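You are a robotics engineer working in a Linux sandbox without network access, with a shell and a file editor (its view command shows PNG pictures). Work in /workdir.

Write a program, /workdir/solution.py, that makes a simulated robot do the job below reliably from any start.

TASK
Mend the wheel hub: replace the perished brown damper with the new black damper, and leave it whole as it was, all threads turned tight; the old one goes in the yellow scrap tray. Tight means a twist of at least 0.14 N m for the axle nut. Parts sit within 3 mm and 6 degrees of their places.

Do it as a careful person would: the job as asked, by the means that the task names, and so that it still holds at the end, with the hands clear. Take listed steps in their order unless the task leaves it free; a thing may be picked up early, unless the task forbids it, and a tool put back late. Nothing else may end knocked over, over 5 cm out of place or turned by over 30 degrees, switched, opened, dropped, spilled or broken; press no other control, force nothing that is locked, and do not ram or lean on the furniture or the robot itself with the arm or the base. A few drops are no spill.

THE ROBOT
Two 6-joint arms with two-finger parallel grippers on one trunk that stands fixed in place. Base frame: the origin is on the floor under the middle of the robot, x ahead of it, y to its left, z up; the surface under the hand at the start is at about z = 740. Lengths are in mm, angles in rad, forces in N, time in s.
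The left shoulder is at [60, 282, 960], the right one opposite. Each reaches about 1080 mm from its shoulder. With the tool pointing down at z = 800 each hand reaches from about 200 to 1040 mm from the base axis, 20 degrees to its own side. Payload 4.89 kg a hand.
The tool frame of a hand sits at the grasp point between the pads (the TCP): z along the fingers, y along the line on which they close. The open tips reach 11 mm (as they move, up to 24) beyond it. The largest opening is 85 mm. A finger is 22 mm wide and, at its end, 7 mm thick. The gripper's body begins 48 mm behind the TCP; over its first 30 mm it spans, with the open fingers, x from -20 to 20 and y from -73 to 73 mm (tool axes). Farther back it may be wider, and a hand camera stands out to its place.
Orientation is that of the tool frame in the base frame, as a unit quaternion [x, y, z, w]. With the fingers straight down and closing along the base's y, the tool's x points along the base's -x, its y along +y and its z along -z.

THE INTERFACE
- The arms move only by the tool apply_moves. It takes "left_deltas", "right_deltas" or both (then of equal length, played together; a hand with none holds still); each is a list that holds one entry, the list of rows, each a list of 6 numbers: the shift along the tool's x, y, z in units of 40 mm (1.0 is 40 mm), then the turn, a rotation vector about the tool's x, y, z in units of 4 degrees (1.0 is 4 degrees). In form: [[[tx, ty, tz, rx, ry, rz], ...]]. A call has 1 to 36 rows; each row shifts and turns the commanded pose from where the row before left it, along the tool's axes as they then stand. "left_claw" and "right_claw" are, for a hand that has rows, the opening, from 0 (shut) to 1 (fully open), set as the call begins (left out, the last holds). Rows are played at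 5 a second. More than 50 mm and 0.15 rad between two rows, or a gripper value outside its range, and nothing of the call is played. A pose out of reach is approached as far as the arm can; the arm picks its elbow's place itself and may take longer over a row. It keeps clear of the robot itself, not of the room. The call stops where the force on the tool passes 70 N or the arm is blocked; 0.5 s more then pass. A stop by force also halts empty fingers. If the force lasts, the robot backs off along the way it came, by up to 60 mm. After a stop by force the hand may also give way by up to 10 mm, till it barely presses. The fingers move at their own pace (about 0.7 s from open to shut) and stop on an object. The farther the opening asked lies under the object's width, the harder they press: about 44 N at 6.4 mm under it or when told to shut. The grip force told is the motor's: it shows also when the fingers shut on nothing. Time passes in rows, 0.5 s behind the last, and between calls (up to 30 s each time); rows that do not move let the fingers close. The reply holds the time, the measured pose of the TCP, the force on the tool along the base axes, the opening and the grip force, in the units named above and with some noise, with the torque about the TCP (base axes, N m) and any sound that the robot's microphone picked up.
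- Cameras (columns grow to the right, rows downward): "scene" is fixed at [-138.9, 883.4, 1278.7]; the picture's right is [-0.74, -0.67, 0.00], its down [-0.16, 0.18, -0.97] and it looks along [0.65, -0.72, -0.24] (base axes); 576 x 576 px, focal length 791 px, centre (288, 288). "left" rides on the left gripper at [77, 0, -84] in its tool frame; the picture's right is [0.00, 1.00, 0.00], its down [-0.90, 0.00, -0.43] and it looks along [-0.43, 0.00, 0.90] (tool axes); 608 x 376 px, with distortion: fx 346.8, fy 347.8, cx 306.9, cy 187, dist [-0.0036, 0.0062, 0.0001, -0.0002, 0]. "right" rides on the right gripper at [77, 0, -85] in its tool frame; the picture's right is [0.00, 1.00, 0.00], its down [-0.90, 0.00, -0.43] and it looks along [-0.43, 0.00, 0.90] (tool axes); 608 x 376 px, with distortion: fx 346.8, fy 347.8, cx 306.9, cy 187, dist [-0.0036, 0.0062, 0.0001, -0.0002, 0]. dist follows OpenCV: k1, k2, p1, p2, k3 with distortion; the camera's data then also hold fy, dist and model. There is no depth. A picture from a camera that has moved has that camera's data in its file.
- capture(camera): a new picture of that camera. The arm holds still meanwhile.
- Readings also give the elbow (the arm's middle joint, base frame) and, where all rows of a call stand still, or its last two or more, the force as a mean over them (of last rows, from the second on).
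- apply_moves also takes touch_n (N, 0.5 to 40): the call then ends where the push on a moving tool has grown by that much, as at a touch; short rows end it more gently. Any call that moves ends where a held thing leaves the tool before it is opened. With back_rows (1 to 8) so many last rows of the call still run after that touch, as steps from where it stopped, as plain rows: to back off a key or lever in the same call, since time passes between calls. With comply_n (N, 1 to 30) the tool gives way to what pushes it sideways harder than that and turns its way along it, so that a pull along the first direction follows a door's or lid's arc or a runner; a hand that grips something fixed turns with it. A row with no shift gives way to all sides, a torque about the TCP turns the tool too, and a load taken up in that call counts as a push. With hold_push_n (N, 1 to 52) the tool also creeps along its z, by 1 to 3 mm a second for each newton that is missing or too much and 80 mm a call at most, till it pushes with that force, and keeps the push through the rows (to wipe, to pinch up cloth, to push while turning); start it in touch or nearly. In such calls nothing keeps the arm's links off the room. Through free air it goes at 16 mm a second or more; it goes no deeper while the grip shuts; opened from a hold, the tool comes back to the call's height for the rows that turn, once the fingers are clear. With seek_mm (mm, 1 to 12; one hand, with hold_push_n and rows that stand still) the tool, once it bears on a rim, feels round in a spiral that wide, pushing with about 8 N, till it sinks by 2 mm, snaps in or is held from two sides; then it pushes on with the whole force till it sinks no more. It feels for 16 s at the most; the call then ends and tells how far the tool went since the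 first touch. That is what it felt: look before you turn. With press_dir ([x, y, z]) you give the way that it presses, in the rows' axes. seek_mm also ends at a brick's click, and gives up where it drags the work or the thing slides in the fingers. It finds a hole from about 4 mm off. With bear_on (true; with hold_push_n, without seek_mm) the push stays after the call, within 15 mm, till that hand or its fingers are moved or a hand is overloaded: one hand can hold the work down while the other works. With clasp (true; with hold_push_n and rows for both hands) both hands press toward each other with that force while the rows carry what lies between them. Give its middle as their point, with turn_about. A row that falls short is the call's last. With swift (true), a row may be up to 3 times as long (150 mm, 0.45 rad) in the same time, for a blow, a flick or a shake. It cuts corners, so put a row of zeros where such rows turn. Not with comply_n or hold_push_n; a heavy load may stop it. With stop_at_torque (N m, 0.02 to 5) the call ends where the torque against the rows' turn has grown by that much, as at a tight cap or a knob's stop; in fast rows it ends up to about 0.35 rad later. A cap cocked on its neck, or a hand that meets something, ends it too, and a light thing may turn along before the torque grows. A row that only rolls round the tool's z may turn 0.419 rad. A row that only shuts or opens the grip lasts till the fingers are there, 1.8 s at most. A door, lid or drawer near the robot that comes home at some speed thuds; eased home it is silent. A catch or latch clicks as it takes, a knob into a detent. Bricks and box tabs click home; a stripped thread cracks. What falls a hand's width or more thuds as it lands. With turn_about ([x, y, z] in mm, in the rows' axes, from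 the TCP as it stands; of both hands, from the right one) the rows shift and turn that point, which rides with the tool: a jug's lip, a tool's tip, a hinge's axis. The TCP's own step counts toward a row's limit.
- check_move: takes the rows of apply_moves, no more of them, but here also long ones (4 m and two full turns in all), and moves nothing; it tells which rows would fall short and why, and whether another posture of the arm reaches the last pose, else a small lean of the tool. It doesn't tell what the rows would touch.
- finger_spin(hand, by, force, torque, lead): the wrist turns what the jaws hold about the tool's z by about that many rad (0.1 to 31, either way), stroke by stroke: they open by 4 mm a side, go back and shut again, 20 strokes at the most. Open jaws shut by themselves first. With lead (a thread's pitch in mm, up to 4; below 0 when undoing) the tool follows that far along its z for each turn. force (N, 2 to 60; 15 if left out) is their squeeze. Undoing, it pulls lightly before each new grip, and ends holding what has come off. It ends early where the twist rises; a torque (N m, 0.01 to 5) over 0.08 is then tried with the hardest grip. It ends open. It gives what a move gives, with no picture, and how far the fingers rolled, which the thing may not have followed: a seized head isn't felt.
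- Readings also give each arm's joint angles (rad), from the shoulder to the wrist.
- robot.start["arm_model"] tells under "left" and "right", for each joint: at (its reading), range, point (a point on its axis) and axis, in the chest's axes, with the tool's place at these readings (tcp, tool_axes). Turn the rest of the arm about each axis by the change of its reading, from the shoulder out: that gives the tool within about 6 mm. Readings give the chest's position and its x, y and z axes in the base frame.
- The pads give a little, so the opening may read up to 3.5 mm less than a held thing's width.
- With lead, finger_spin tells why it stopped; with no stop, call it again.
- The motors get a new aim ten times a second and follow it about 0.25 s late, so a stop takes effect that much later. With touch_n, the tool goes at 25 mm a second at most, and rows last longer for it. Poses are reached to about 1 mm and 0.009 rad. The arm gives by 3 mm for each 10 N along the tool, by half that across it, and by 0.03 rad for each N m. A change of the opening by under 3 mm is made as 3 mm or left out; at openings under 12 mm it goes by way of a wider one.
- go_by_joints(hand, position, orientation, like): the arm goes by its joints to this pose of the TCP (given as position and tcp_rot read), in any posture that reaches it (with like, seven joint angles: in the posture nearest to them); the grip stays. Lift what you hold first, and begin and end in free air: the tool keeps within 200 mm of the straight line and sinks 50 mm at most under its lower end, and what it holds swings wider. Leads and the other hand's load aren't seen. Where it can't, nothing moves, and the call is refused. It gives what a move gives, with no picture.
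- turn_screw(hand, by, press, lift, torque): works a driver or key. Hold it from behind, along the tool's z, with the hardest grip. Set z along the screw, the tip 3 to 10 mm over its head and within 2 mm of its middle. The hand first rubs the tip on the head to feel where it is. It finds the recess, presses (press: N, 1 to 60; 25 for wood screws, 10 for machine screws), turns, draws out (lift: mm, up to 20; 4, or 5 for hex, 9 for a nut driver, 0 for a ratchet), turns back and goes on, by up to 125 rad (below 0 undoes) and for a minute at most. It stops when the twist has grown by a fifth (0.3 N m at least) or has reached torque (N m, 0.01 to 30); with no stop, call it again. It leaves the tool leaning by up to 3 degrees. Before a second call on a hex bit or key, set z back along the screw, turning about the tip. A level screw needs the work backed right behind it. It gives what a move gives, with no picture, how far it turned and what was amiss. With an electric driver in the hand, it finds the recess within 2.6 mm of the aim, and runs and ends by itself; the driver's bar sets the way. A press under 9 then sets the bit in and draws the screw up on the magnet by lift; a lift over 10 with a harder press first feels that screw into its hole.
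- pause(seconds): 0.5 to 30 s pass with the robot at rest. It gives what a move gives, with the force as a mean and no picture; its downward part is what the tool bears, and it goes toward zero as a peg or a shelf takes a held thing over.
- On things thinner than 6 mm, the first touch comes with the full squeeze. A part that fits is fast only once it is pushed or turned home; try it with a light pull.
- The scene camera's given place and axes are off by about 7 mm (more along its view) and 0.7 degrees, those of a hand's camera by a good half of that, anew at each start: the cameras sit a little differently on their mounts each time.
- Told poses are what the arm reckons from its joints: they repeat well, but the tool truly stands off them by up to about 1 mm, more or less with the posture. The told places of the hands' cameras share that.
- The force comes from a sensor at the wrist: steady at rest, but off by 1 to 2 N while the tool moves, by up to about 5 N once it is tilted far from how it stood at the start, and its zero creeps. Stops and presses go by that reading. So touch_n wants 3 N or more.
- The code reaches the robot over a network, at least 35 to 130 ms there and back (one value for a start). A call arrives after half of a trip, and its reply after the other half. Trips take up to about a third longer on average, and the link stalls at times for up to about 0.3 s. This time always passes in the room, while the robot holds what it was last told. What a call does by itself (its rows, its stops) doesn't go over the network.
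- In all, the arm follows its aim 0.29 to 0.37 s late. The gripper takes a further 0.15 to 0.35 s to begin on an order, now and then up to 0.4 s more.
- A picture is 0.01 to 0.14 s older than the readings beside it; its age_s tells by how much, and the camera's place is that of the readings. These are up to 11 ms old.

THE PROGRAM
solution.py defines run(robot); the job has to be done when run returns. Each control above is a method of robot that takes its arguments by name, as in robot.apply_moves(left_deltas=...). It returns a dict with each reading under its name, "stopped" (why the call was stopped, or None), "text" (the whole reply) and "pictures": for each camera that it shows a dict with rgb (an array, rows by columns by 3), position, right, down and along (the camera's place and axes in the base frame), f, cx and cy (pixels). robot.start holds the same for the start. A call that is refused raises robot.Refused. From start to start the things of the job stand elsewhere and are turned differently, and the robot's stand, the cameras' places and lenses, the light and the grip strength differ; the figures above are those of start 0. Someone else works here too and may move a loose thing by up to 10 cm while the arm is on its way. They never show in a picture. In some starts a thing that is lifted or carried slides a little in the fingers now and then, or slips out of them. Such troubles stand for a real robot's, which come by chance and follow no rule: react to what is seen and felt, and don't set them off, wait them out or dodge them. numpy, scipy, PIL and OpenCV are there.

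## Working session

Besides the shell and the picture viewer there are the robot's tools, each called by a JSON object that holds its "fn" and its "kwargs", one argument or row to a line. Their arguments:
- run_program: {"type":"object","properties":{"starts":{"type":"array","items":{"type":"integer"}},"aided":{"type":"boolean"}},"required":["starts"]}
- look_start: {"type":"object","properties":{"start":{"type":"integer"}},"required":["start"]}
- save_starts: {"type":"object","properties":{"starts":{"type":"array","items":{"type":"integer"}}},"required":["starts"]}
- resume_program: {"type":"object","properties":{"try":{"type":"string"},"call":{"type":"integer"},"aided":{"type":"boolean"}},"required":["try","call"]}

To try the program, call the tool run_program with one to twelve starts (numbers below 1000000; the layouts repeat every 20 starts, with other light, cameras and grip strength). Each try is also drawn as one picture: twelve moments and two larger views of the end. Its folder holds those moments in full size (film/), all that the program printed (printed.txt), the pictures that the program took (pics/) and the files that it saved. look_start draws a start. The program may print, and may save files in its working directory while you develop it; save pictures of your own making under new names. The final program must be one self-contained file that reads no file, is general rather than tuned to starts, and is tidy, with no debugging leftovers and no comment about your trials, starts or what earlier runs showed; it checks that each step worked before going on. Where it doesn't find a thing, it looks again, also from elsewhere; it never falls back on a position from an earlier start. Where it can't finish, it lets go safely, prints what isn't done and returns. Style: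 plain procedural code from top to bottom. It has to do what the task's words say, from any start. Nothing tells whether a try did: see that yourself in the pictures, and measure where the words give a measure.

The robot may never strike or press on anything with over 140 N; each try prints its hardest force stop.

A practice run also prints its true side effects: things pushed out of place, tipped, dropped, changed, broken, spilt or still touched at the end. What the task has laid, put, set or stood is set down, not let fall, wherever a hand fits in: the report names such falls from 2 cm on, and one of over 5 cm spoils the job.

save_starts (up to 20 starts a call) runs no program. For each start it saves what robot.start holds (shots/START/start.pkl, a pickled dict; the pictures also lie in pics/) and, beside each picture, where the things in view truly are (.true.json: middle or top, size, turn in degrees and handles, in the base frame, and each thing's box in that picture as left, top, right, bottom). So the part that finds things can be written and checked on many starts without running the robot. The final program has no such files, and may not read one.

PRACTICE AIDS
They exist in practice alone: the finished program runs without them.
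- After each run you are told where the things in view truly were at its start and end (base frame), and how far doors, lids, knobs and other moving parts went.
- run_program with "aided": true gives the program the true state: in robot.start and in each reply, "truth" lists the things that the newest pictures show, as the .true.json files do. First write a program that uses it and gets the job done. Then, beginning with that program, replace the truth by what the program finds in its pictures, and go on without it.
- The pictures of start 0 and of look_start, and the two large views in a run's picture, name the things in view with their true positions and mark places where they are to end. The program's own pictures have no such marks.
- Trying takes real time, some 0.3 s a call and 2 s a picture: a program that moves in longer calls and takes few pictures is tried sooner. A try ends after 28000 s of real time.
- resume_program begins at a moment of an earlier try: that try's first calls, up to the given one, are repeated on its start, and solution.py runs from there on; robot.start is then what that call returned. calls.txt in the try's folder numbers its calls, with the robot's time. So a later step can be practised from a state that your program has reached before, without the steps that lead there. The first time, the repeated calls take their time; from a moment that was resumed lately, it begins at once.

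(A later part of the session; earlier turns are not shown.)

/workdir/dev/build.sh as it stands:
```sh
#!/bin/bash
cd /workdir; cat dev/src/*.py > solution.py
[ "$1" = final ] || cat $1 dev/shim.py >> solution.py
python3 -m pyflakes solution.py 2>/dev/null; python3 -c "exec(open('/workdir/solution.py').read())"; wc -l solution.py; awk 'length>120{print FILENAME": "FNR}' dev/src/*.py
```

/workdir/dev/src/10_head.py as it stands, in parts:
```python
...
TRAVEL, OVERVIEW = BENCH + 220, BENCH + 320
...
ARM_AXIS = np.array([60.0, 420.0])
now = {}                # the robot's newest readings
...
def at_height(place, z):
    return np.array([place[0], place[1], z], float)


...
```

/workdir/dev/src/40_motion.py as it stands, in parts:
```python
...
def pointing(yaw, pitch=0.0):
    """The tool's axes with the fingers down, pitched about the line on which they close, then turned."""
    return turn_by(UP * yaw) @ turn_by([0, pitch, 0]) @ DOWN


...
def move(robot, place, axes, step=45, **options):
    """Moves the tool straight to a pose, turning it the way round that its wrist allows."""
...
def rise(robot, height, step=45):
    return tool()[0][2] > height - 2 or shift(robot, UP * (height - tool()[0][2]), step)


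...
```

```bash
cd /workdir && cat dev/src/30_camera.py dev/src/40_motion.py
```

```text
# ---------------------------------------------------------------- pictures

def camera(pic, offset=None):
    """The pose of a picture's camera, corrected for how it sits on its mount."""
    axes = np.array([pic['right'], pic['down'], pic['along']], float).T
    offset = mount if offset is None else offset
    return np.array(pic['position']) + axes @ offset[:3], axes @ turn_by(offset[3:])


def project(pic, points, offset=None):
    place, axes = camera(pic, offset)
    q = (points - place) @ axes
    depth = np.maximum(q[..., 2], 1.0)
    x, y = np.clip(q[..., 0] / depth, -2, 2), np.clip(q[..., 1] / depth, -2, 2)
    k1, k2, p1, p2, k3 = pic['dist']
    r2 = x * x + y * y
    gain = 1 + r2 * (k1 + r2 * (k2 + r2 * k3))
    u = x * gain + 2 * p1 * x * y + p2 * (r2 + 2 * x * x)
    v = y * gain + 2 * p2 * x * y + p1 * (r2 + 2 * y * y)
    return np.stack([pic['f'] * u + pic['cx'], pic['fy'] * v + pic['cy']], -1)


def sample(image, uv):
    """The image's values at any array of pixel places; zero outside the image."""
    flat = uv.reshape(-1, 2).astype(np.float32)
    block = np.resize(flat, (len(flat) // 512 + 1, 512, 2))
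    values = cv2.remap(image, block, None, cv2.INTER_LINEAR)
    return values.reshape((-1,) + image.shape[2:])[:len(flat)].reshape(uv.shape[:-1] + image.shape[2:])


def shows(pic, layer, points):
    """A layer of the picture at places in the room."""
    return sample(pic[layer], project(pic, points))


def clear_of_fingers(pic):
    """A mask of the pixels that the hand's own fingers leave free."""
    seen = np.zeros(np.shape(pic['rgb'])[:2], np.float32)
    seen[3:-3, 3:-3] = 1
    tcp, axes = tool()
    half, end = now['left_gripper_width'] / 2, tip(now['left_gripper_width'])
    margin = 0.7 if mount.any() else 5.0
    for side in (-1, 1):
        for x, y0, y1, z0, z1 in ((11, half, half + 8, end - 38, end), (11, half, half + 14, end - 42, end - 7),
                                  (20, half + 4, 72, -60, end - 38)):
            box = np.array([[a, side * b, c] for a in (-x - margin, x + margin) for b in (y0 - margin, y1 + margin)
                            for c in (z0, z1 + margin)])
            cv2.fillConvexPoly(seen, cv2.convexHull(project(pic, tcp + box @ axes.T).round().astype(np.int32)), 0)
    return seen


def prepare(pic):
    """Adds layers to a picture: what the fingers leave free, a mask for each colour, and the run of its edges."""
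    pic = dict(pic, image=cv2.GaussianBlur(np.asarray(pic['rgb'], np.float32), (0, 0), 0.7))
    seen = pic['seen'] = clear_of_fingers(pic)
    logs = np.log(cv2.GaussianBlur(pic['image'], (0, 0), 0.8) + 6)
    hue = logs[..., :2] - logs[..., 1:]
    bench = (hue[..., 1] - hue[..., 0] > 0.24) & (hue[..., 0] < 0.08) & (hue[..., 1] < 0.5)
    bench_hue, light = np.array([-0.12, 0.24]), np.log(110)
    if bench.mean() > 0.03:
        bench_hue, light = np.median(hue[bench], 0), np.median(logs[bench, 1])
    nearest = np.argmin([((hue - bench_hue - value) ** 2).sum(-1) for value in HUES.values()], 0)
    for index, colour in enumerate(HUES):
        pic[colour] = (nearest == index) * seen
    pic['black'] = pic['grey'] * (logs[..., 1] < light - 0.35)
    channels = np.log(pic['image'] + 15) @ OPPONENT
    du, dv = cv2.Scharr(channels, -1, 1, 0) / 32, cv2.Scharr(channels, -1, 0, 1) / 32
    run_of_edges = cv2.GaussianBlur(np.dstack([(du * du - dv * dv).sum(-1), (2 * du * dv).sum(-1)]), (0, 0), 0.8)
    strength = np.linalg.norm(run_of_edges, axis=-1)
    around = cv2.GaussianBlur(strength, (0, 0), 3)
    pic['edges'] = run_of_edges * (seen / (strength + 0.3 * around + 0.025 ** 2))[..., None]
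    return pic


def hidden(points, eye, solids):
    """Which points lie behind one of the convex upright solids, seen from the eye."""
    out = np.zeros(len(points), bool)
    for outline, z0, z1 in solids:
        side = np.roll(outline, -1, 0) - outline
        normals = np.c_[side[:, 1], -side[:, 0], np.zeros(len(side))] / np.linalg.norm(side, axis=1)[:, None]
        bounds = np.r_[(normals[:, :2] * outline).sum(1), z1, -z0] - 0.15
        normals = np.r_[normals, [UP, -UP]]
        rate = (eye - points) @ normals.T + 1e-9
        t = (bounds - points @ normals.T) / rate
        out |= np.where(rate < 0, t, 0).max(1) < np.where(rate > 0, t, 1).min(1)
    return out


def outline_in(pic, model, place, axes, offset=None):
    """The model's edge points that face the camera, with their pixels and their normals in the picture."""
    eye = camera(pic, offset)[0]
    own_eye = (eye - place) @ axes
    edges = [model['edges']]
    for outline, z0, z1 in model['walls']:
        side = np.roll(outline, -1, 0) - outline
        facing = ((own_eye[:2] - outline) * side[:, ::-1]) @ [1, -1] > 0
        edges += [[[*corner, z, *UP] for z in np.arange(z0 + 1, z1, 1.5)]
                  for corner in outline[facing != np.roll(facing, 1)]]
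    edges = np.vstack(edges)
    keep = ~hidden(edges[:, :3], own_eye, model['solids'])
    if 'hub' in known:
        steps = [(ring(radius, 16, known['hub'][0]), BENCH + 20, top) for radius, top in hub_steps()]
        keep &= ~hidden(place + edges[:, :3] @ axes.T, eye, steps)
    points, tangents = edges[keep, :3], edges[keep, 3:]
    uv = project(pic, place + points @ axes.T, offset)
    along = project(pic, place + (points + 0.2 * tangents) @ axes.T, offset) - uv
    return points, uv, along[:, ::-1] * [1, -1] / (np.linalg.norm(along, axis=1)[:, None] + 1e-9)


def nearest_edges(pic, uv, normal, reach):
    """For each point, how far along its normal the best edge of the picture lies, and how clear it is."""
    steps = np.arange(-reach - 1.5, reach + 1.6, 0.5)
    line = uv[:, None] + steps[:, None] * normal[:, None]
    profile = sample(pic['image'], line)
    profile = profile / (profile.mean((1, 2), keepdims=True) + 15)
    change = np.linalg.norm((profile[:, 4:] - profile[:, :-4]) @ OPPONENT, axis=2)
    free = sample(pic['seen'], line) > 0.99
    change *= free[:, 4:] & free[:, :-4]
    a, b, c = change[:, :-2], change[:, 1:-1], change[:, 2:]
    steps = steps[3:-3]
    merit = np.sqrt(b) * ((b >= a) & (b >= c) & (a > 0) & (c > 0)) * np.exp(-0.5 * (steps / reach) ** 2)
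    best = np.arange(len(uv)), merit.argmax(1)
    a, b, c = a[best], b[best], c[best]
    shift = steps[best[1]] + 0.25 * np.clip((c - a) / (2 * b - a - c + 1e-6), -1, 1)
    return shift, np.clip((b - 0.03) / 0.1, 0, 1) * (merit[best] > 0)


def fit(views, posed, spread, reaches, start=None):
    """Changes a few values until the edges of each view's model lie on those of its picture.

    posed(values) gives the models' place, their axes and the camera's offset; spread tells how far from zero
    each value is likely to lie. Returns the values and the share of the edges that were met."""
    spread = np.array(spread, float)
    values, share = np.zeros(len(spread)) if start is None else start.copy(), 0.0
    for reach in reaches:
        slopes, gaps, met = [np.diag(1 / spread)], [-values / spread], []
        nudged = [posed(values + 0.01 * unit) for unit in np.eye(len(values))]
        for pic, model in views:
            points, uv, normal = outline_in(pic, model, *posed(values))
            shift, clear = nearest_edges(pic, uv, normal, reach)
            weight = np.sqrt(clear) / (1 + (3 * shift / reach) ** 2)
            slope = np.array([((project(pic, p + points @ a.T, o) - uv) * normal).sum(1) for p, a, o in nudged])
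            slopes.append(100 * slope.T * weight[:, None])
            gaps.append(shift * weight)
            met.extend((clear * (np.abs(shift) < 1.2))[sample(pic['seen'], uv) > 0.99])
        values += np.linalg.lstsq(np.vstack(slopes), np.concatenate(gaps), rcond=None)[0]
        share = sum(met) / max(len(met), 20)
    return values, share


def agreement(pic, name, place, axes, shifts):
    """How well the picture bears out the thing in this pose, from 0 to 1, for each shift of it in pixels."""
    model = SHAPES[name]
    _, uv, normal = outline_in(pic, model, place, axes)
    wanted = np.c_[normal[:, 0] ** 2 - normal[:, 1] ** 2, 2 * normal[:, 0] * normal[:, 1]].astype(np.float32)
    uv = uv.astype(np.float32) + shifts[:, None].astype(np.float32)
    count = np.maximum(sample(pic['seen'], uv).sum(1), max(0.7 * len(wanted), 0.4 * len(model['edges'])))
    edges = sample(pic['edges'], uv).reshape(len(shifts), -1) @ wanted.ravel() / count
    face = project(pic, place + model['face'] @ axes.T) + shifts[:, None]
    colour = sample(pic[THINGS[name]['colour']], face).sum(1) / (sample(pic['seen'], face).sum(1) + 1)
    return edges * np.clip(0.3 + colour, 0, 1)


def match(pic, name, poses, reach, spread=(3, 3, 0.01, 0.01, 0.01, 5)):
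    """The best pose of the thing within a level reach of any of the poses, after its agreement with the picture.

    spread tells how far the last fit may shift and turn it."""
    tried = []
    for place, axes in poses:
        middle = middle_of(name, (place, axes))
        step = 2.2 * np.linalg.norm(middle - camera(pic)[0]) / pic['f']
        moves = grid(np.zeros(3), step * (reach // step), step).reshape(-1, 3)
        scores = agreement(pic, name, place, axes, project(pic, middle + moves) - project(pic, middle))
        tried.append((scores.max(), place + moves[scores.argmax()], axes))
    results = []
    for _, place, axes in sorted(tried, key=lambda entry: -entry[0])[:3]:
        values, _ = fit([(pic, SHAPES[name])], lambda v: (place + v[:3], turn_by(v[3:]) @ axes, None),
                        spread, (6, 5, 4, 3, 2, 2))
        pose = place + values[:3], turn_by(values[3:]) @ axes
        results.append((agreement(pic, name, *pose, np.zeros((1, 2)))[0], pose))
    return max(results, key=lambda entry: entry[0])


# ---------------------------------------------------------------- moving the hand

def pointing(yaw, pitch=0.0):
    """The tool's axes with the fingers down, pitched about the line on which they close, then turned."""
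    return turn_by(UP * yaw) @ turn_by([0, pitch, 0]) @ DOWN


def wrist_angle(place, axes):
    """Where the left wrist's last joint stands, within its range of 170 each way, at this pose of the tool."""
    x, y = place[:2] - ARM_AXIS
    return wrap(yaw_of(axes @ DOWN) + np.degrees(np.arctan2(-y, x) - np.arcsin(134 / max(np.hypot(x, y), 150))))


def leaning(place):
    """The outward lean that the tool needs to reach a far place; none for a near one."""
    out = at_height(place[:2] - ARM_AXIS, 0)
    angle = np.degrees(np.arcsin(np.clip((np.linalg.norm(out) - 890) / 242, 0, 0.7)))
    return turn_by(angle * np.cross(out, UP) / np.linalg.norm(out))


def play(robot, rows, opening=None, hand='left', **options):
    """Plays the rows; tells whether they all ran."""
    if opening is not None:
        options[hand + '_claw'] = float(min(opening / 85, 1))
    rows = np.array(rows, float).tolist()
    for first in range(0, len(rows), 36):
        now.update(robot.apply_moves(**{hand + '_deltas': [rows[first:first + 36]]}, **options))
        if now['stopped']:
            return False
    return True


def grip(robot, opening):
    play(robot, np.zeros((1, 6)), opening)


def holding(width):
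    return now['left_finger_force'] > 8 and abs(now['left_gripper_width'] - width) < 5


def shift(robot, way, step=45, hand='left', **options):
    count = max(int(np.ceil(np.linalg.norm(way) / step)), 1)
    return play(robot, [[*(way @ tool(hand)[1] / count / 40), 0, 0, 0]] * count, hand=hand, **options)


def roll(robot, angle, step=22, **options):
    """Turns the hand about its fingers, anticlockwise as seen from above."""
    count = max(int(np.ceil(abs(angle) / step)), 1)
    return play(robot, [[0, 0, 0, 0, 0, -angle / count / 4]] * count, **options)


def move(robot, place, axes, step=45, **options):
    """Moves the tool straight to a pose, turning it the way round that its wrist allows."""
    start, before = tool()
    yaws = yaw_of(before @ DOWN), yaw_of(axes @ DOWN)
    tilts = [turn_of(turn_by(-UP * yaw) @ each @ DOWN) for yaw, each in zip(yaws, (before, axes))]
    by_wrist = wrist_angle(place, axes) - wrist_angle(start, before)
    swing = by_wrist + wrap(yaws[1] - yaws[0] - by_wrist)
    turn = abs(swing) + np.linalg.norm(tilts[1] - tilts[0])
    count = int(np.ceil(max(np.linalg.norm(place - start) / step, turn / 8, 1)))
    rows = []
    for part in np.arange(1, count + 1) / count:
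        after = turn_by(UP * (yaws[0] + swing * part)) @ turn_by(tilts[0] + (tilts[1] - tilts[0]) * part) @ DOWN
        rows.append([*((place - start) @ before / count / 40), *(turn_of(before.T @ after) / 4)])
        before = after
    return play(robot, rows, **options)


def aim(robot, place, axes, **options):
    """Moves the tool to a pose and trims what it misses it by."""
    for _ in range(3):
        if not move(robot, place, axes, 20, **options) or apart(tool()[0], place) < 0.5:
            return


def rise(robot, height, step=45):
    return tool()[0][2] > height - 2 or shift(robot, UP * (height - tool()[0][2]), step)


def travel(robot, place, axes, opening):
    """Takes the empty hand to a pose, over everything on the bench unless it is nearly there."""
    if apart(tool()[0], place) > 20 or np.linalg.norm(turn_of(tool()[1].T @ axes)) > 20:
        rise(robot, TRAVEL)
        move(robot, at_height(place, max(place[2], TRAVEL)), axes, opening=opening)
    if np.linalg.norm(tool()[0] - place) > 1.5 or abs(now['left_gripper_width'] - opening) > 3 \
            or np.linalg.norm(turn_of(tool()[1].T @ axes)) > 1.5:
        move(robot, place, axes, opening=opening)
```

```bash
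cd /workdir && cat dev/src/50_find.py
```

```text
# ---------------------------------------------------------------- finding things

def picture(robot):
    return prepare(robot.capture(camera='left')['pictures']['left'])


def overview(robot, place, height=OVERVIEW):
    """A picture from high over the place, or from as near to it as the arm reaches with ease."""
    out = np.array(place[:2]) + [30, 0] - ARM_AXIS
    out *= np.clip(np.linalg.norm(out), 330, 800) / np.linalg.norm(out)
    rise(robot, min(height, OVERVIEW))
    move(robot, at_height(ARM_AXIS + out, height), pointing(0, 15), opening=None if now['left_finger_force'] > 8 else 85)
    return picture(robot)


def hub_in(pic):
    """Where a grey sprocket most likely stands over a red plate of the hub's size, after how sure that is."""
    places = grid(at_height(camera(pic)[0], 0), 480, 4)
    radius = apart(grid(np.zeros(3), 160, 4), (0, 0))
    corners, beyond, disc = (radius > 80) & (radius < 120), (radius > 135) & (radius < 160), radius < 66
    red = cv2.filter2D(shows(pic, 'red', places + UP * PLATE), -1, corners / corners.sum() - beyond / beyond.sum())
    grey = cv2.filter2D(shows(pic, 'grey', places + UP * SPROCKET), -1, disc / disc.sum())
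    score = red * grey ** 3
    return score.max(), at_height(places.reshape(-1, 3)[score.argmax()], BENCH)


def stencil(pic, colour):
    """The picture with nothing in it but the outline of one colour."""
    return dict(pic, image=np.dstack([60 + 100 * cv2.GaussianBlur(pic[colour], (0, 0), 1)] * 3))


def calibrate(pics, place, axes):
    """Fits the hub's pose and the camera's seat on its mount to pictures from several sides."""
    def posed(values):
        return place + at_height(values, 0), turn_by(UP * values[2]) @ axes, values[3:]

    values, _ = fit([(stencil(pic, 'red'), SHAPES['plate']) for pic in pics], posed,
                    (8, 8, 5, 4, 4, 4, 0.05, 0.05, 0.05), (18, 16, 12, 8, 5))
    values, share = fit([(pic, SHAPES[part]) for pic in pics for part in ('plate', 'stack')], posed,
                        (8, 8, 5, 4, 4, 4, 0.3, 0.3, 0.3), (7, 6, 6, 5, 5, 4, 4, 3, 3, 2, 2), values)
    if share > 0.6:
        mount[:] = values[3:]
        known['hub'] = posed(values)[:2]
    return share > 0.6


def find_hub(robot):
    """Looks for the hub from high up, then measures it from above and from both sides."""
    for over in ((570, 160), (420, 300), (780, 20), (620, 430), (500, -120), (600, 120)):
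        score, place = hub_in(overview(robot, over, BENCH + 490))
        if score < 0.04:
            continue
        pics = [overview(robot, place, BENCH + 370)]
        place = at_height(hub_in(pics[0])[1], THINGS['carrier']['seat'])
        score, (place, axes) = match(pics[0], 'carrier', [(place, turn_by(UP * yaw)) for yaw in range(-44, 46, 2)],
                                     24, (5, 5, 5, 0.01, 0.01, 5))
        if score < 0.7 * SURE:
            continue
        for ahead, height, yaw, pitch in ((27, 12, 0, 24), (0, 0, 85, 0), (0, 0, -85, 0), (0, -10, 0, 0)):
            move(robot, at_height(place + [ahead, 0, 0], TRAVEL + height), pointing(yaw, pitch))
            pics.append(picture(robot))
        if calibrate(pics, at_height(place, BENCH), axes):
            mounted.update(STACK)
            known.update({name: home(name) for name in STACK})
            return
    raise RuntimeError('the hub was not found')


def find_pocket(robot):
    """Picks out, in the open hub, the pocket that holds the brown damper."""
    hub, axes = known['hub']
    turns = [turn_by(UP * angle) @ axes for angle in range(0, 360, 90)]
    pockets = [(at_height(hub, THINGS['old damper']['seat']) + POCKET_RADIUS * each[:, 0], each) for each in turns]
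    for offset, yaw, pitch in ((27, 0, 24), (0, 60, 0), (0, -60, 0)):
        travel(robot, at_height(hub + [offset, 0, 0], TRAVEL), pointing(yaw, pitch), 85)
        pic = picture(robot)
        scores = [match(pic, 'old damper', [pocket], 0)[0] for pocket in pockets]
        if max(scores) > max(0.3, 1.5 * sorted(scores)[-2]):
            known['pocket'] = known['old damper'] = pockets[int(np.argmax(scores))]
            mounted.add('old damper')
            return
    raise RuntimeError('no brown damper was seen in the hub')


def free_spot(robot, name):
    """A place on the bare bench with room for the thing and the fingers."""
    room = max(THINGS[name]['size'] / 2, THINGS[name]['width'] / 2 + 22)
    for offset in (STACK.get(name, (-165, 0)), (-165, 0), (-120, -180), (-40, -340)):
        wish = known['hub'][0] + at_height(offset, 0)
        places = grid(wish, 180, 3)
        bare = cv2.medianBlur((shows(overview(robot, wish), 'green', places) > 0.5).astype(np.uint8), 3)
        clear = 3 * cv2.distanceTransform(np.pad(bare, 1), cv2.DIST_L2, 5)[1:-1, 1:-1]
        clear *= apart(places, known['hub'][0]) > 155
        merit = 10 * np.minimum(clear, room) - apart(places, wish)
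        if clear.flat[merit.argmax()] > 0.85 * room:
            return places.reshape(-1, 3)[merit.argmax()]
    raise RuntimeError('there is no free place for the ' + name)


def seen_at(pic, name, place, reach):
    """The thing's pose within reach of the place, after how sure it is; not at all if its look-alike fits better."""
    score, pose = match(pic, name, resting_poses(name, place), reach)
    rival = {'nut': 'spacer', 'spacer': 'nut'}.get(name)
    if rival and score > 0.7 * SURE and apart(pose[0], known['hub'][0]) > 8:
        score *= score > match(pic, rival, resting_poses(rival, middle_of(name, pose)), 6)[0]
    return score, pose


def sightings(pic, name):
    """The places at which a wide picture may show the thing, the likeliest first."""
    hub, thing = known['hub'][0], THINGS[name]
    places = grid(at_height(camera(pic)[0] + [60, 0, 0], BENCH), 390, 60).reshape(-1, 3)
    places = [place for place in places if apart(place, hub) > 72 and 200 < apart(place, ARM_AXIS) < 1080]
    found = []
    if name in fallen:
        places += [at_height(place, BENCH) for place in ring(42, 4, hub, 45)]
        found.append(seen_at(pic, name, home(name)[0], 0))
    for place in places:
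        patch = grid(at_height(place, levels(name, place)[0] + thing['height']), 30 + thing['size'] / 2, 2)
        if 4 * shows(pic, thing['colour'], patch).sum() > 0.15 * thing['size'] ** 2:
            found.append(seen_at(pic, name, place, 32))
    likely = []
    for score, pose in sorted(found, key=lambda entry: -entry[0]):
        place = middle_of(name, pose)
        on_bench = shows(pic, 'green', grid(at_height(place, BENCH), thing['size'] / 2 + 45, 5)).mean() > 0.15
        rests = (on_bench or apart(place, hub) < 130 or inside('tray', place, (62, 52))) \
            and place[2] > levels(name, place)[0] - 8
        if score > 0.7 * SURE and rests and all(apart(place, other) > 15 for other in likely):
            likely.append(place)
    return likely[:4]


def search(robot, name):
    """Looks over the bench from one place after another; yields each pose of the thing that a second view bears out."""
    offsets = ((-70, -170), (-40, 200), (-170, 0), (60, -300), (-170, -330), (-150, 330), (40, 20), (-40, -480))
    places = [known[name][0]] if name in known else []
    for over in places + [known['hub'][0] + at_height(offset, 0) for offset in offsets]:
        pic = overview(robot, over)
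        for place in sightings(pic, name):
            aside = 45 if place[1] > camera(pic)[0][1] else -45
            score, pose = seen_at(overview(robot, place + [0, aside, 0]), name, place, 30 if name == 'tray' else 3)
            if score > SURE:
                yield pose
```

```bash
cd /workdir && cat dev/src/60_handle.py dev/src/70_job.py; cat dev/shim.py
```

```text
# ---------------------------------------------------------------- picking up

def tilt_of(axes):
    return np.degrees(np.arccos(np.clip(axes[2, 2], -1, 1)))


def crowding(name, tcp, axes, width, pic):
    """How badly the open hand at this pose would meet the hub, the other things, or what else the picture shows."""
    end, half = tip(width), width / 2 + 6
    tips = np.array([[x, side * (half + y), end] for x in (-12, 0, 12) for y in (0, 8, 15) for side in (-1, 1)])
    body = [[x, y, end - 42] for x in (-21, 0, 21) for y in (-74, -60, -45, 45, 60, 74)]
    body += [[x, y, -46] for x in (-21, 0, 21) for y in range(-40, 41, 10)]
    body += [[x, y, -72] for x in (60, 80, 100) for y in (-20, 0, 20)]
    points = tcp + np.vstack([tips, body]) @ axes.T
    blocks = [(known['hub'][0], radius, top) for radius, top in hub_steps()]
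    blocks += [(known[other][0], THINGS[other]['size'] / 2, known[other][0][2] + THINGS[other]['height'])
               for other in THINGS if other in known and other != name and other not in mounted]
    met = sum(((apart(points, middle) < radius + 3) & (points[:, 2] < top)).any() for middle, radius, top in blocks)
    if pic is None or known[name][0][2] > BENCH + 2:
        return 3 * met
    under = (tcp + tips @ axes.T) * [1, 1, 0] + UP * BENCH
    return 3 * met + 3 * max((shows(pic, 'seen', under) - shows(pic, 'green', under)).mean() - 0.15, 0)


def best_grip(name, pic=None, shunned=()):
    """The tool's pose and the width for taking the thing as it lies, and whether it can be fitted in that grip."""
    thing, (place, own) = THINGS[name], known[name]
    if 'damper' in name:
        options = [(180, 8, 50, 0), (0, 8, 50, 1), (90, 0, 22, 2), (-90, 0, 22, 2)]
    else:
        options = [(turn, 0, thing['width'], 0) for turn in range(30, 390, 60 if name == 'nut' else 15)]
    lean = leaning(place)
    grips = []
    for turn, ahead, width, cost in options:
        axes = lean @ own @ pointing(turn)
        tcp = place + own @ [ahead, 0, thing['bite']] - axes[:, 2] * tip(width)
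        fits = width == thing['width'] and tilt_of(lean) < 3
        if name == 'new damper':
            fits = fits and abs(wrist_angle(home(name)[0], home(name)[1] @ pointing(turn))) < 160
        cost += abs(yaw_of(axes @ DOWN)) / 200 + 2 * (not fits) + 20 * (abs(wrist_angle(tcp, axes)) > 164)
        cost += crowding(name, tcp, axes, width, pic) + 3 * sum(axes[:, 1] @ other[:, 1] > 0.8 for other in shunned)
        grips.append((cost, tcp, axes, width, fits))
    return min(grips, key=lambda entry: entry[0])[1:]


def note(name, pose):
    """Notes where the thing is, and whether it sits in the hub."""
    (place, axes), (seat, seat_axes), repeat = pose, home(name), THINGS[name]['repeat']
    known[name] = pose
    mounted.discard(name)
    if apart(place, seat) < 3.5 and tilt_of(axes) < 6:
        known[name] = at_height(seat, place[2]), axes
        turned = name != 'nut' and repeat and abs(wrap(yaw_of(axes) - yaw_of(seat_axes), repeat)) > 5
        if name == 'nut' or (place[2] < seat[2] + 3 and not turned):
            mounted.add(name)


def hover(robot, name, pic=None, shunned=()):
    tcp, axes, width, _ = best_grip(name, pic, shunned)
    travel(robot, at_height(tcp, min(tcp[2] + 70, TRAVEL)), axes, width + 12)


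def look_closely(robot, name):
    """Looks at the thing from just over where it should be; gives the picture if it is there."""
    hover(robot, name)
    pic = picture(robot)
    score, pose = seen_at(pic, name, middle_of(name, known[name]), 4 if name in mounted else 14)
    if score < (0.7 * SURE if name in mounted else SURE):
        return None
    note(name, pose)
    return pic


def locate(robot, name):
    """Ends with the open hand over the thing, and gives the picture that shows it there."""
    pic = look_closely(robot, name) if name not in missing else None
    if pic is not None:
        return pic
    if name in mounted:
        mounted.discard(name)
        fallen.add(name)
    for pose in search(robot, name):
        note(name, pose)
        pic = look_closely(robot, name)
        if pic is not None:
            missing.discard(name)
            return pic
    raise RuntimeError('the ' + name + ' was not found')


def take(robot, name, pic, shunned):
    """Grips the thing under the hand. Gives its pose in the tool's frame and the grip's kind, or None."""
    tcp, axes, width, fits = best_grip(name, pic, shunned)
    hover(robot, name, pic, shunned)
    move(robot, tcp + UP * min(THINGS[name]['height'] + 8, 30), axes, 20)
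    aim(robot, tcp, axes, touch_n=6)
    if now['stopped']:
        shift(robot, UP * 1.5)
    if tool()[0][2] - tcp[2] > 0.6 * (THINGS[name]['height'] - THINGS[name]['bite']) + 1:
        shunned.append(axes)
        return None
    score, (place, own) = match(picture(robot), name, [known[name]], 2)
    if name in mounted:
        place, own = known[name]
    elif score < 0.7 * SURE or apart(place, known[name][0]) > 3:
        return None
    grip(robot, 0)
    if not holding(width):
        grip(robot, width + 12)
        shunned.append(axes)
        return None
    tcp, axes = tool()
    return dict(place=(place - tcp) @ axes * [1, 0, 1], axes=axes.T @ own, width=width, fits=fits)


# ---------------------------------------------------------------- carrying and setting down

def held_pose(held):
    tcp, axes = tool()
    return tcp + axes @ held['place'], axes @ held['axes']


def hand_for(held, place, own):
    """The tool's pose that gives the held thing this pose."""
    axes = own @ held['axes'].T
    return place - axes @ held['place'], axes


def handiest(held, own, repeat):
    """Of the axes that differ from these by whole repeats of a turn, those that leave the hand least turned."""
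    yaw = yaw_of(own @ held['axes'].T @ DOWN)
    return turn_by(UP * ((wrap(yaw, repeat) if repeat else 0) - yaw)) @ own


def still_held(robot, name, held):
    """Whether the thing is still in the fingers; if not, it is to be looked for, first of all under the hand."""
    if holding(held['width']):
        return True
    known[name] = at_height(tool()[0], BENCH), np.eye(3)
    fallen.add(name)
    missing.add(name)
    grip(robot, held['width'] + 12)
    return False


def carry(robot, name, held, place, own):
    """Lifts the held thing clear of the axle and brings it to a pose; tells whether it is still held."""
    tcp, axes = hand_for(held, place, own)
    height = max(AXLE_TOP + 16 + tcp[2] - place[2], tcp[2])
    mounted.discard(name)
    for goal, turned, step in ((at_height(tool()[0], height), tool()[1], 20), (at_height(tcp, height), axes, 40),
                               (tcp, axes, 40)):
        if np.linalg.norm(tool()[0] - goal) > 1 or np.linalg.norm(turn_of(tool()[1].T @ turned)) > 1:
            move(robot, goal, turned, step)
        if not still_held(robot, name, held):
            return False
    return True


def check_grip(robot, name, held):
    """Looks whether the thing has slid in the fingers, and notes how it sits now."""
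    pic, (place, own), (tcp, axes) = picture(robot), held_pose(held), tool()
    steady, unmoved = match(pic, name, [(place, own)], 0)
    turns = range(-12, 13, 2) if THINGS[name]['repeat'] else [0]
    score, pose = match(pic, name, [(place - UP * sag, turn_by(UP * turn) @ own)
                                    for sag in (0, 3, 6, 9) for turn in turns], 6, (3, 3, 3, 1, 1, 5))
    if steady > score - 0.06 and apart(unmoved[0], place) < 1.5:
        score, pose = steady, unmoved
    if score > 0.7 * SURE:
        change = pose[1] @ own.T
        if tilt_of(change) < 3:
            change = turn_by(UP * yaw_of(change) * bool(THINGS[name]['repeat']))
        held.update(place=(pose[0] - tcp) @ axes, axes=axes.T @ change @ own)


def let_go(robot, name, held, level):
    place, own = held_pose(held)
    known[name] = at_height(place, level), turn_by(UP * yaw_of(own) * bool(THINGS[name]['repeat']))
    grip(robot, held['width'] + 12)
    shift(robot, UP * 40, 20)


def lower(robot, name, held, level):
    """Lowers the held thing until it bears on something; gives how far its foot then is over the level."""
    force = 10 if name == 'carrier' or level > PLATE else 4
    shift(robot, UP * (level - 6 - held_pose(held)[0][2]), 3, touch_n=force)
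    return held_pose(held)[0][2] - level


def put_down(robot, name, held, spot):
    """Sets the held thing on the bench."""
    own = turn_by(UP * 180) if 'damper' in name else handiest(held, np.eye(3), THINGS[name]['repeat'])
    if carry(robot, name, held, spot + UP * 20, own):
        lower(robot, name, held, BENCH)
        if still_held(robot, name, held):
            let_go(robot, name, held, BENCH)


def put_in_tray(robot, name, held):
    """Sets the held thing on the tray's floor, following the tray if it is moved; tells whether the hand is free."""
    for _ in range(5):
        place, axes = known['tray']
        own = leaning(place) @ handiest(held, turn_by(UP * 90) @ axes, 180)
        for height in (AXLE_TOP + 16, BENCH + 60):
            if height > AXLE_TOP:
                if not carry(robot, name, held, at_height(place, height), own):
                    return True
            else:
                move(robot, *hand_for(held, at_height(place, height), own), 30)
                if not still_held(robot, name, held):
                    return True
            pic = picture(robot)
            score, pose = match(pic, 'tray', [known['tray']], 6)
            if score < 0.5:
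                score, pose = max((score, pose), seen_at(pic, 'tray', place, 120), key=lambda entry: entry[0])
            if score > SURE:
                known['tray'] = pose
            if apart(known['tray'][0], place) > 12:
                break
        else:
            low = lower(robot, name, held, TRAY_FLOOR) < 20
            if not still_held(robot, name, held):
                return True
            pic, floor = picture(robot), rim(ring(40, 32, place), TRAY_FLOOR)[:, :3]
            if low and shows(pic, 'yellow', floor).sum() > 4 * shows(pic, 'green', floor).sum():
                let_go(robot, name, held, TRAY_FLOOR)
                return True
    return False


def put_in_hub(robot, name, held):
    """Slides the held thing onto the axle or into its pocket; tells whether the hand is free."""
    seat, axes = home(name)
    mouth = AXLE_TOP if name in STACK else HUB_FACE
    level = THREAD_START if name == 'nut' else seat[2]
    for _ in range(3):
        own = handiest(held, axes, 0 if name == 'nut' else THINGS[name]['repeat'])
        if not carry(robot, name, held, at_height(seat, mouth + (16 if name in STACK else 24)), own):
            return True
        check_grip(robot, name, held)
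        aim(robot, *hand_for(held, at_height(seat, mouth + 5), own), touch_n=6)
        if lower(robot, name, held, level) > 4 and holding(held['width']):
            feel_home(robot, name, held, level)
        if not still_held(robot, name, held):
            return True
        if held_pose(held)[0][2] < level + 4:
            let_go(robot, name, held, level)
            note(name, (at_height(seat, level), known[name][1]))
            return True
    return False


def feel_home(robot, name, held, level):
    """Feels for the way in with a thing that has come to bear too high."""
    if name == 'carrier' and held_pose(held)[0][2] < level + 24:
        for angle in (6, -12, 18, -24, 12):
            roll(robot, angle, 1, hold_push_n=10)
            if held_pose(held)[0][2] < level + 4 or not holding(held['width']):
                return
    else:
        play(robot, np.zeros((3, 6)), hold_push_n=12, seek_mm=5)
        if holding(held['width']) and held_pose(held)[0][2] > level + 4:
            shift(robot, UP * 4)
            lower(robot, name, held, level)


# ---------------------------------------------------------------- the axle nut

def grip_nut(robot, yaw, foot):
    """Grips the nut on the axle across its flats."""
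    nut = THINGS['nut']
    tcp = at_height(known['hub'][0], foot + nut['bite'] + tip(nut['width']) + 0.4)
    if now['left_gripper_width'] < 28:
        grip(robot, 30)
    roll(robot, wrist_angle(tcp, pointing(yaw)) - wrist_angle(*tool()))
    aim(robot, tcp, pointing(yaw))
    grip(robot, 0)
    if not holding(nut['width']):
        raise RuntimeError('the nut is not between the fingers')


def stroke_range(flats):
    """The lowest yaw at which the hand fits flats at this yaw, and how far the wrist can turn up from it."""
    zero = wrist_angle(known['hub'][0], pointing(0))
    low = flats + 60 * np.ceil((-163 - zero - flats) / 60)
    return low, 60 * np.floor((164 - zero - low) / 60)


def pulls_free(robot):
    """Whether the nut follows a light pull."""
    return shift(robot, UP * 6, 2, touch_n=6) and now['left_wrist_force'][2] > -4


def unscrew(robot):
    """Turns the nut off its thread, stroke by stroke, and ends holding it."""
    foot = known['nut'][0][2]
    if foot < THINGS['nut']['seat'] + 1:
        roll(robot, 8, 1)
    low, span = stroke_range(yaw_of(tool()[1] @ DOWN))
    for _ in range(16):
        if foot > THREAD_START - 1.2 and (pulls_free(robot) or not holding(THINGS['nut']['width'])):
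            return
        grip_nut(robot, low, foot)
        roll(robot, span)
        foot = min(foot + PITCH * span / 360, THREAD_START)
    raise RuntimeError('the nut does not come off')


def start_thread(robot):
    """Turns the nut back and then forward under a light push until it holds; gives how far it has gone on."""
    low, span = stroke_range(yaw_of(known['nut'][1]) + 30)
    for _ in range(5):
        grip_nut(robot, low + span - 120, THREAD_START)
        roll(robot, 120, 8, hold_push_n=4)
        roll(robot, -240, 8, hold_push_n=4)
        if not pulls_free(robot):
            return 240
        shift(robot, -UP * 8, 2, touch_n=5)
    raise RuntimeError('the nut does not catch its thread')


def twist_borne(robot):
    """Tries the nut with the fingers, a degree at a time; gives the twist that it bore, in N m."""
    locate(robot, 'nut')
    rest = now['left_moment'][2]
    grip_nut(robot, wrap(yaw_of(known['nut'][1]) + 30, 60) - 0.5, known['nut'][0][2])
    twist = 0
    for _ in range(10):
        roll(robot, -1)
        twist = max(twist, now['left_moment'][2] - rest)
        if twist > TWIST:
            break
    grip(robot, 31)
    return twist


def tighten(robot):
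    """Runs the nut down in long strokes while it is sure to be loose, then turns it tight and tries it."""
    turned = start_thread(robot)
    low, span = stroke_range(yaw_of(tool()[1] @ DOWN))
    loose = 360 * ((THREAD_START - THINGS['nut']['seat']) / PITCH - 0.8)
    while turned + 60 < loose:
        angle = min(span, 60 * ((loose - turned) // 60))
        grip_nut(robot, low + span, THREAD_START - PITCH * turned / 360)
        roll(robot, -angle)
        turned += angle
    foot = THREAD_START - PITCH * turned / 360
    for _ in range(5):
        grip_nut(robot, wrap(yaw_of(tool()[1] @ DOWN), 60), foot)
        now.update(robot.finger_spin(hand='left', by=12, force=30, lead=PITCH, torque=TWIST))
        shift(robot, UP * 30, 15)
        twist, foot = twist_borne(robot), known['nut'][0][2]
        if twist > 0.85 * TWIST:
            if foot > THINGS['nut']['seat'] + 2:
                raise RuntimeError('the nut is tight but stands too high')
            return
    raise RuntimeError('the nut does not come tight')


# ---------------------------------------------------------------- the job

def bring(robot, name, goal):
    """Brings the thing to the bench, the tray or the hub, and goes on until a picture shows it there."""
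    shunned, spot = [], free_spot(robot, name) if goal == 'bench' else None
    for _ in range(12):
        pic = locate(robot, name)
        place = middle_of(name, known[name])
        if {'bench': apart(place, known['hub'][0]) > 80 + THINGS[name]['size'] / 2,
                'tray': inside('tray', place, (55, 45)), 'hub': name in mounted}[goal]:
            return
        if spot is None and not best_grip(name, pic, shunned)[3]:
            spot = free_spot(robot, name)
            continue
        origin, on_axle = at_height(place, BENCH), name == 'nut' and name in mounted
        held = take(robot, name, pic, shunned)
        if held is None:
            shift(robot, UP * 40, 20)
            continue
        if on_axle:
            unscrew(robot)
        if goal == 'bench' or not held['fits']:
            put_down(robot, name, held, spot)
        elif not (put_in_tray if goal == 'tray' else put_in_hub)(robot, name, held):
            put_down(robot, name, held, origin if levels(name, origin) == [BENCH] else free_spot(robot, name))
        shunned.clear()
    raise RuntimeError('the ' + name + ' does not get to the ' + goal)


def scrap_old_damper(robot):
    find_pocket(robot)
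    known['tray'] = next(search(robot, 'tray'), None)
    if known['tray'] is None:
        raise RuntimeError('the scrap tray was not found')
    bring(robot, 'old damper', 'tray')


def stand_clear(robot):
    """Opens the hand, after setting down whatever it holds, and takes it up out of the way."""
    if now['left_finger_force'] > 8 and now['left_gripper_width'] > 5:
        shift(robot, UP * (BENCH - tool()[0][2]), 5, touch_n=8)
        grip(robot, now['left_gripper_width'] + 12)
    rise(robot, OVERVIEW, 30)


def run(robot):
    for memory in (now, known, mounted, fallen, missing):
        memory.clear()
    mount[:] = 0
    missing.add('new damper')
    now.update(robot.start)
    steps = [('find the hub', find_hub, ())]
    steps += [('take off the ' + name, bring, (name, 'bench')) for name in STACK]
    steps += [('put the old damper in the tray', scrap_old_damper, ())]
    steps += [('fit the ' + name, bring, (name, 'hub')) for name in ['new damper', *reversed(STACK)]]
    steps += [('tighten the nut', tighten, ())]
    try:
        shift(robot, [430, -520, 1180] - tool('right')[0], hand='right')
        while steps:
            _, step, arguments = steps[0]
            step(robot, *arguments)
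            steps.pop(0)
        print('The hub is mended and its nut is tight.')
    except (RuntimeError, robot.Refused) as trouble:
        print(f'Stopped: {trouble}. Not done: {", ".join(step[0] for step in steps)}.')
    stand_clear(robot)


# ---- dev shim
import pickle, sys, traceback, time as _time
_FULL={'nut':'axle nut','washer':'thick washer','spacer':'axle spacer','cover':'dust cover','carrier':'sprocket carrier','old damper':'perished brown damper','new damper':'black damper','tray':'yellow scrap tray'}
_LOG=[]; _F=[]; _EV=[]
def _w(s):
    _F[0].write('%6.1f %s\n'%(now.get('t',0),s)); _F[0].flush()
def _stack():
    f=sys._getframe(2); o=[]; nm=''
    while f and f.f_code.co_name!='run':
        if not f.f_code.co_name.startswith('_') and f.f_code.co_name not in('play','picture','<lambda>'):
            o.append(f.f_code.co_name)
            if isinstance(f.f_locals.get('name'),str): nm=f.f_locals['name']
        f=f.f_back
    return '>'.join(o[::-1]),nm
def _tr(n):
    L=[t for t in now.get('truth') or [] if t['name']==_FULL.get(n)]
    return 'T%s z%s y%.0f t%.0f'%(L[0]['centre'][:2],L[0]['foot_top_z'][0],L[0]['yaw'],L[0]['tilt']) if L else 'T-'
class _R:
    def __init__(s,r): s.r=r; s.start=r.start; s.Refused=r.Refused
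    def __getattr__(s,k):
        def _call(**kw):
            st,nm=_stack(); r=getattr(s.r,k)(**kw)
            if k=='capture':
                now['truth']=r.get('truth')
                _LOG.append(dict(tag=st+' '+nm,name=nm,p=tool()[0],R=tool()[1],w=now['left_gripper_width'],truth=r.get('truth'),t=now['t'],mount=mount.copy(),known=dict(known),mounted=set(mounted),fallen=set(fallen)))
                pickle.dump(_LOG,open('log.pkl','wb')); _w('PIC %d %s %s'%(len(_LOG)-1,st,nm))
            else:
                now.update(r); p,R=tool()
                ex='; '.join(l for l in r['text'].split('\n') if not l.startswith(('left_','right_','chest','t:','left joints','right joints')))
                _w('%s [%s] p%s y%.0f w%.1f g%.0f F%s Mz%.2f %s %s'%(st,nm,p.round(1),yaw_of(R@DOWN),r['left_gripper_width'],r['left_finger_force'],r['left_wrist_force'],r['left_moment'][2],_tr(nm or 'nut'),ex[:200]))
                if 'left the tool' in (r['stopped'] or ''): _EV.append('%.0f SLIP %s %s %s'%(now['t'],nm,(p-known['hub'][0]).round(),_tr(nm)))
            return r
        return _call
def _wrapf(n,fmt):
    f=globals()[n]
    def _g(*a,**k):
        t0=_time.process_time(); r=f(*a,**k); s=fmt(a,r,sys._getframe(1).f_code.co_name)
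        if s: _w('   %s %s (%.1fs)'%(n,s,_time.process_time()-t0))
        return r
    globals()[n]=_g
def _fm(a,r,c): return c not in('seen_at','sightings') and '%s %.2f %s y%.1f t%.1f %s'%(a[1],r[0],r[1][0].round(1),yaw_of(r[1][1]),tilt_of(r[1][1]),_tr(a[1]))
def _ev(n):
    f=globals()[n]
    def _g(*a,**k):
        _EV.append('%.0f %s %s'%(now['t'],n,a[1] if len(a)>1 else '')); return f(*a,**k)
    globals()[n]=_g
_wrapf('match',_fm); _wrapf('seen_at',_fm)
_wrapf('sightings',lambda a,r,c:'%s %s'%(a[1],np.round(r).tolist())); _wrapf('hub_in',lambda a,r,c:'%.3f %s'%r)
_wrapf('calibrate',lambda a,r,c:'%s %s %s'%(r,known.get('hub',[0])[0],mount.round(2))); _wrapf('free_spot',lambda a,r,c:'%s %s'%(a[1],(r-known['hub'][0]).round()))
_wrapf('twist_borne',lambda a,r,c:_EV.append('twist %.2f'%r) or '%.2f'%r)
for _n in ('search','feel_home','stand_up'):
    if _n in globals(): _ev(_n)
_run=run
def run(robot):
    _F[:]=[open('log.txt','w')]; _LOG.clear(); _EV.clear()
    try: _run(_R(robot))
    except Exception: print(traceback.format_exc()[-900:])
    print('t',now['t'],'; '.join(_EV)[-600:])
```

```bash
cd /workdir && python3 - <<'E'
import re
p='dev/src/50_find.py'; s=open(p).read()
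s=s.replace("""    out *= np.clip(np.linalg.norm(out), 330, 800) / np.linalg.norm(out)
    rise(robot, min(height, OVERVIEW))
    move(robot, at_height(ARM_AXIS + out, height), pointing(0, 15), opening=None if now['left_finger_force'] > 8 else 85)
""","""    out *= np.clip(np.linalg.norm(out), 330, 775) / np.linalg.norm(out)
    opening = None if now['left_finger_force'] > 8 else 85
    rise(robot, min(height, OVERVIEW))
    move(robot, at_height(ARM_AXIS + out, height), pointing(0, 15), opening=opening)
""")
open(p,'w').write(s)
E
dev/build.sh
```

```text
1109 solution.py
```

{"fn": "run_program", "kwargs": {
  "starts": [4,11,17],
  "aided": true
}}

```text
start 4: the program ran to its end; ended at 660 s after 397 calls; force stops 0; side effects: none; picture: runs/012_start4/film.png
truly, at the start (base frame, mm): black damper middle [544.0, -48.0, 753.0], turned -31.0 degrees; sprocket carrier middle [687.0, 105.0, 836.0], turned -90.0 degrees; dust cover middle [687.0, 105.0, 867.0], turned -90.0 degrees; axle spacer middle [687.0, 105.0, 882.0], turned -90.0 degrees; thick washer middle [687.0, 105.0, 893.0], turned -90.0 degrees; axle nut middle [687.0, 105.0, 900.0], turned -90.0 degrees; hub scrap top [727.0, -145.0, 744.0], turned -90.0 degrees; ribbed board middle [547.0, 305.0, 748.0], turned -90.0 degrees; green roller middle [572.0, -400.0, 758.0], turned -90.0 degrees; green roller middle [637.0, -400.0, 758.0], turned -90.0 degrees
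truly, at the end (base frame, mm): sprocket carrier middle [688.0, 105.0, 836.0], turned -90.0 degrees; dust cover middle [687.0, 105.0, 867.0], turned -75.0 degrees; axle spacer middle [687.0, 105.0, 882.0], turned -90.0 degrees; thick washer middle [687.0, 106.0, 893.0], turned -51.0 degrees; axle nut middle [687.0, 105.0, 900.0], turned 13.0 degrees; perished brown damper middle [725.0, -144.0, 757.0], turned -180.0 degrees; hub scrap top [727.0, -145.0, 744.0], turned -90.0 degrees; leaflet middle [928.0, 118.0, 873.0], turned -91.0 degrees; ribbed board middle [547.0, 305.0, 748.0], turned -90.0 degrees; yellow scrap tray middle [727.0, -145.0, 757.0], turned -90.0 degrees; green roller middle [572.0, -470.0, 758.0], turned -90.0 degrees
The hub is mended and its nut is tight.
t 659.7 272 search tray; 308 search new damper; 362 search carrier; twist 0.23

start 11: the program ran to its end; ended at 707 s after 459 calls; force stops 0; side effects: none; picture: runs/012_start11/film.png
truly, at the start (base frame, mm): black damper middle [520.0, 183.0, 753.0], turned -145.0 degrees; sprocket carrier middle [487.0, 305.0, 836.0], turned -90.0 degrees; dust cover middle [487.0, 305.0, 867.0], turned -90.0 degrees; axle spacer middle [487.0, 305.0, 882.0], turned -90.0 degrees; thick washer middle [487.0, 305.0, 893.0], turned -90.0 degrees; axle nut middle [487.0, 305.0, 900.0], turned -90.0 degrees; hub scrap top [394.0, 51.0, 744.0], turned 170.0 degrees; yellow scrap tray middle [394.0, 51.0, 757.0], turned 170.0 degrees; leaflet middle [704.0, 359.0, 873.0], turned -93.0 degrees
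truly, at the end (base frame, mm): sprocket carrier middle [487.0, 305.0, 836.0], turned -90.0 degrees; dust cover middle [487.0, 305.0, 867.0], turned -105.0 degrees; axle spacer middle [487.0, 305.0, 882.0], turned -91.0 degrees; thick washer middle [486.0, 305.0, 893.0], turned -7.0 degrees; axle nut middle [487.0, 305.0, 900.0], turned 177.0 degrees; perished brown damper middle [393.0, 50.0, 757.0], turned -100.0 degrees; hub scrap top [394.0, 51.0, 744.0], turned 170.0 degrees; leaflet middle [704.0, 359.0, 873.0], turned -93.0 degrees; ribbed board middle [347.0, 505.0, 748.0], turned -90.0 degrees; yellow scrap tray middle [394.0, 51.0, 757.0], turned 170.0 degrees; white slide middle [352.0, -585.0, 757.0], turned 0.0 degrees; ramp plate middle [499.0, -635.0, 764.0], turned -65.0 degrees; white slide middle [352.0, -635.0, 757.0], turned 0.0 degrees
The hub is mended and its nut is tight.
t 707.3 255 search tray; 287 search new damper; 495 SLIP washer [ 15. 161.  27.] T[505.0, 465.0] z740.0 y-145 t0; twist 0.33

start 17: the program ran to its end; ended at 570 s after 363 calls; force stops 0; side effects: none; picture: runs/012_start17/film.png
truly, at the start (base frame, mm): black damper middle [495.0, 110.0, 753.0], turned -118.0 degrees; sprocket carrier middle [487.0, 305.0, 836.0], turned -90.0 degrees; dust cover middle [487.0, 305.0, 867.0], turned -90.0 degrees; axle spacer middle [487.0, 305.0, 882.0], turned -90.0 degrees; thick washer middle [487.0, 305.0, 893.0], turned -90.0 degrees; axle nut middle [487.0, 305.0, 900.0], turned -90.0 degrees; hub scrap top [324.0, 211.0, 744.0], turned 9.0 degrees; yellow scrap tray middle [324.0, 211.0, 757.0], turned 9.0 degrees; leaflet middle [694.0, 435.0, 873.0], turned -90.0 degrees; green roller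 middle [502.0, -200.0, 758.0], turned -90.0 degrees; green roller middle [437.0, -200.0, 758.0], turned -90.0 degrees; green roller middle [372.0, -200.0, 758.0], turned -90.0 degrees; ribbed board middle [347.0, 505.0, 748.0], turned -90.0 degrees
truly, at the end (base frame, mm): sprocket carrier middle [487.0, 306.0, 836.0], turned -90.0 degrees; dust cover middle [487.0, 305.0, 867.0], turned -114.0 degrees; axle spacer middle [487.0, 305.0, 882.0], turned -91.0 degrees; thick washer middle [487.0, 305.0, 893.0], turned -90.0 degrees; axle nut middle [487.0, 305.0, 900.0], turned 75.0 degrees; perished brown damper middle [325.0, 210.0, 757.0], turned 98.0 degrees; hub scrap top [324.0, 211.0, 744.0], turned 9.0 degrees; leaflet middle [694.0, 435.0, 873.0], turned -90.0 degrees; yellow scrap tray middle [324.0, 211.0, 757.0], turned 9.0 degrees; ribbed board middle [347.0, 505.0, 748.0], turned -90.0 degrees; white slide middle [352.0, -585.0, 757.0], turned 0.0 degrees; ramp plate middle [499.0, -635.0, 764.0], turned -65.0 degrees; white slide middle [352.0, -635.0, 757.0], turned 0.0 degrees
The hub is mended and its nut is tight.
t 570.2 241 search tray; 276 search new damper; 304 feel_home new damper; twist 0.23
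```

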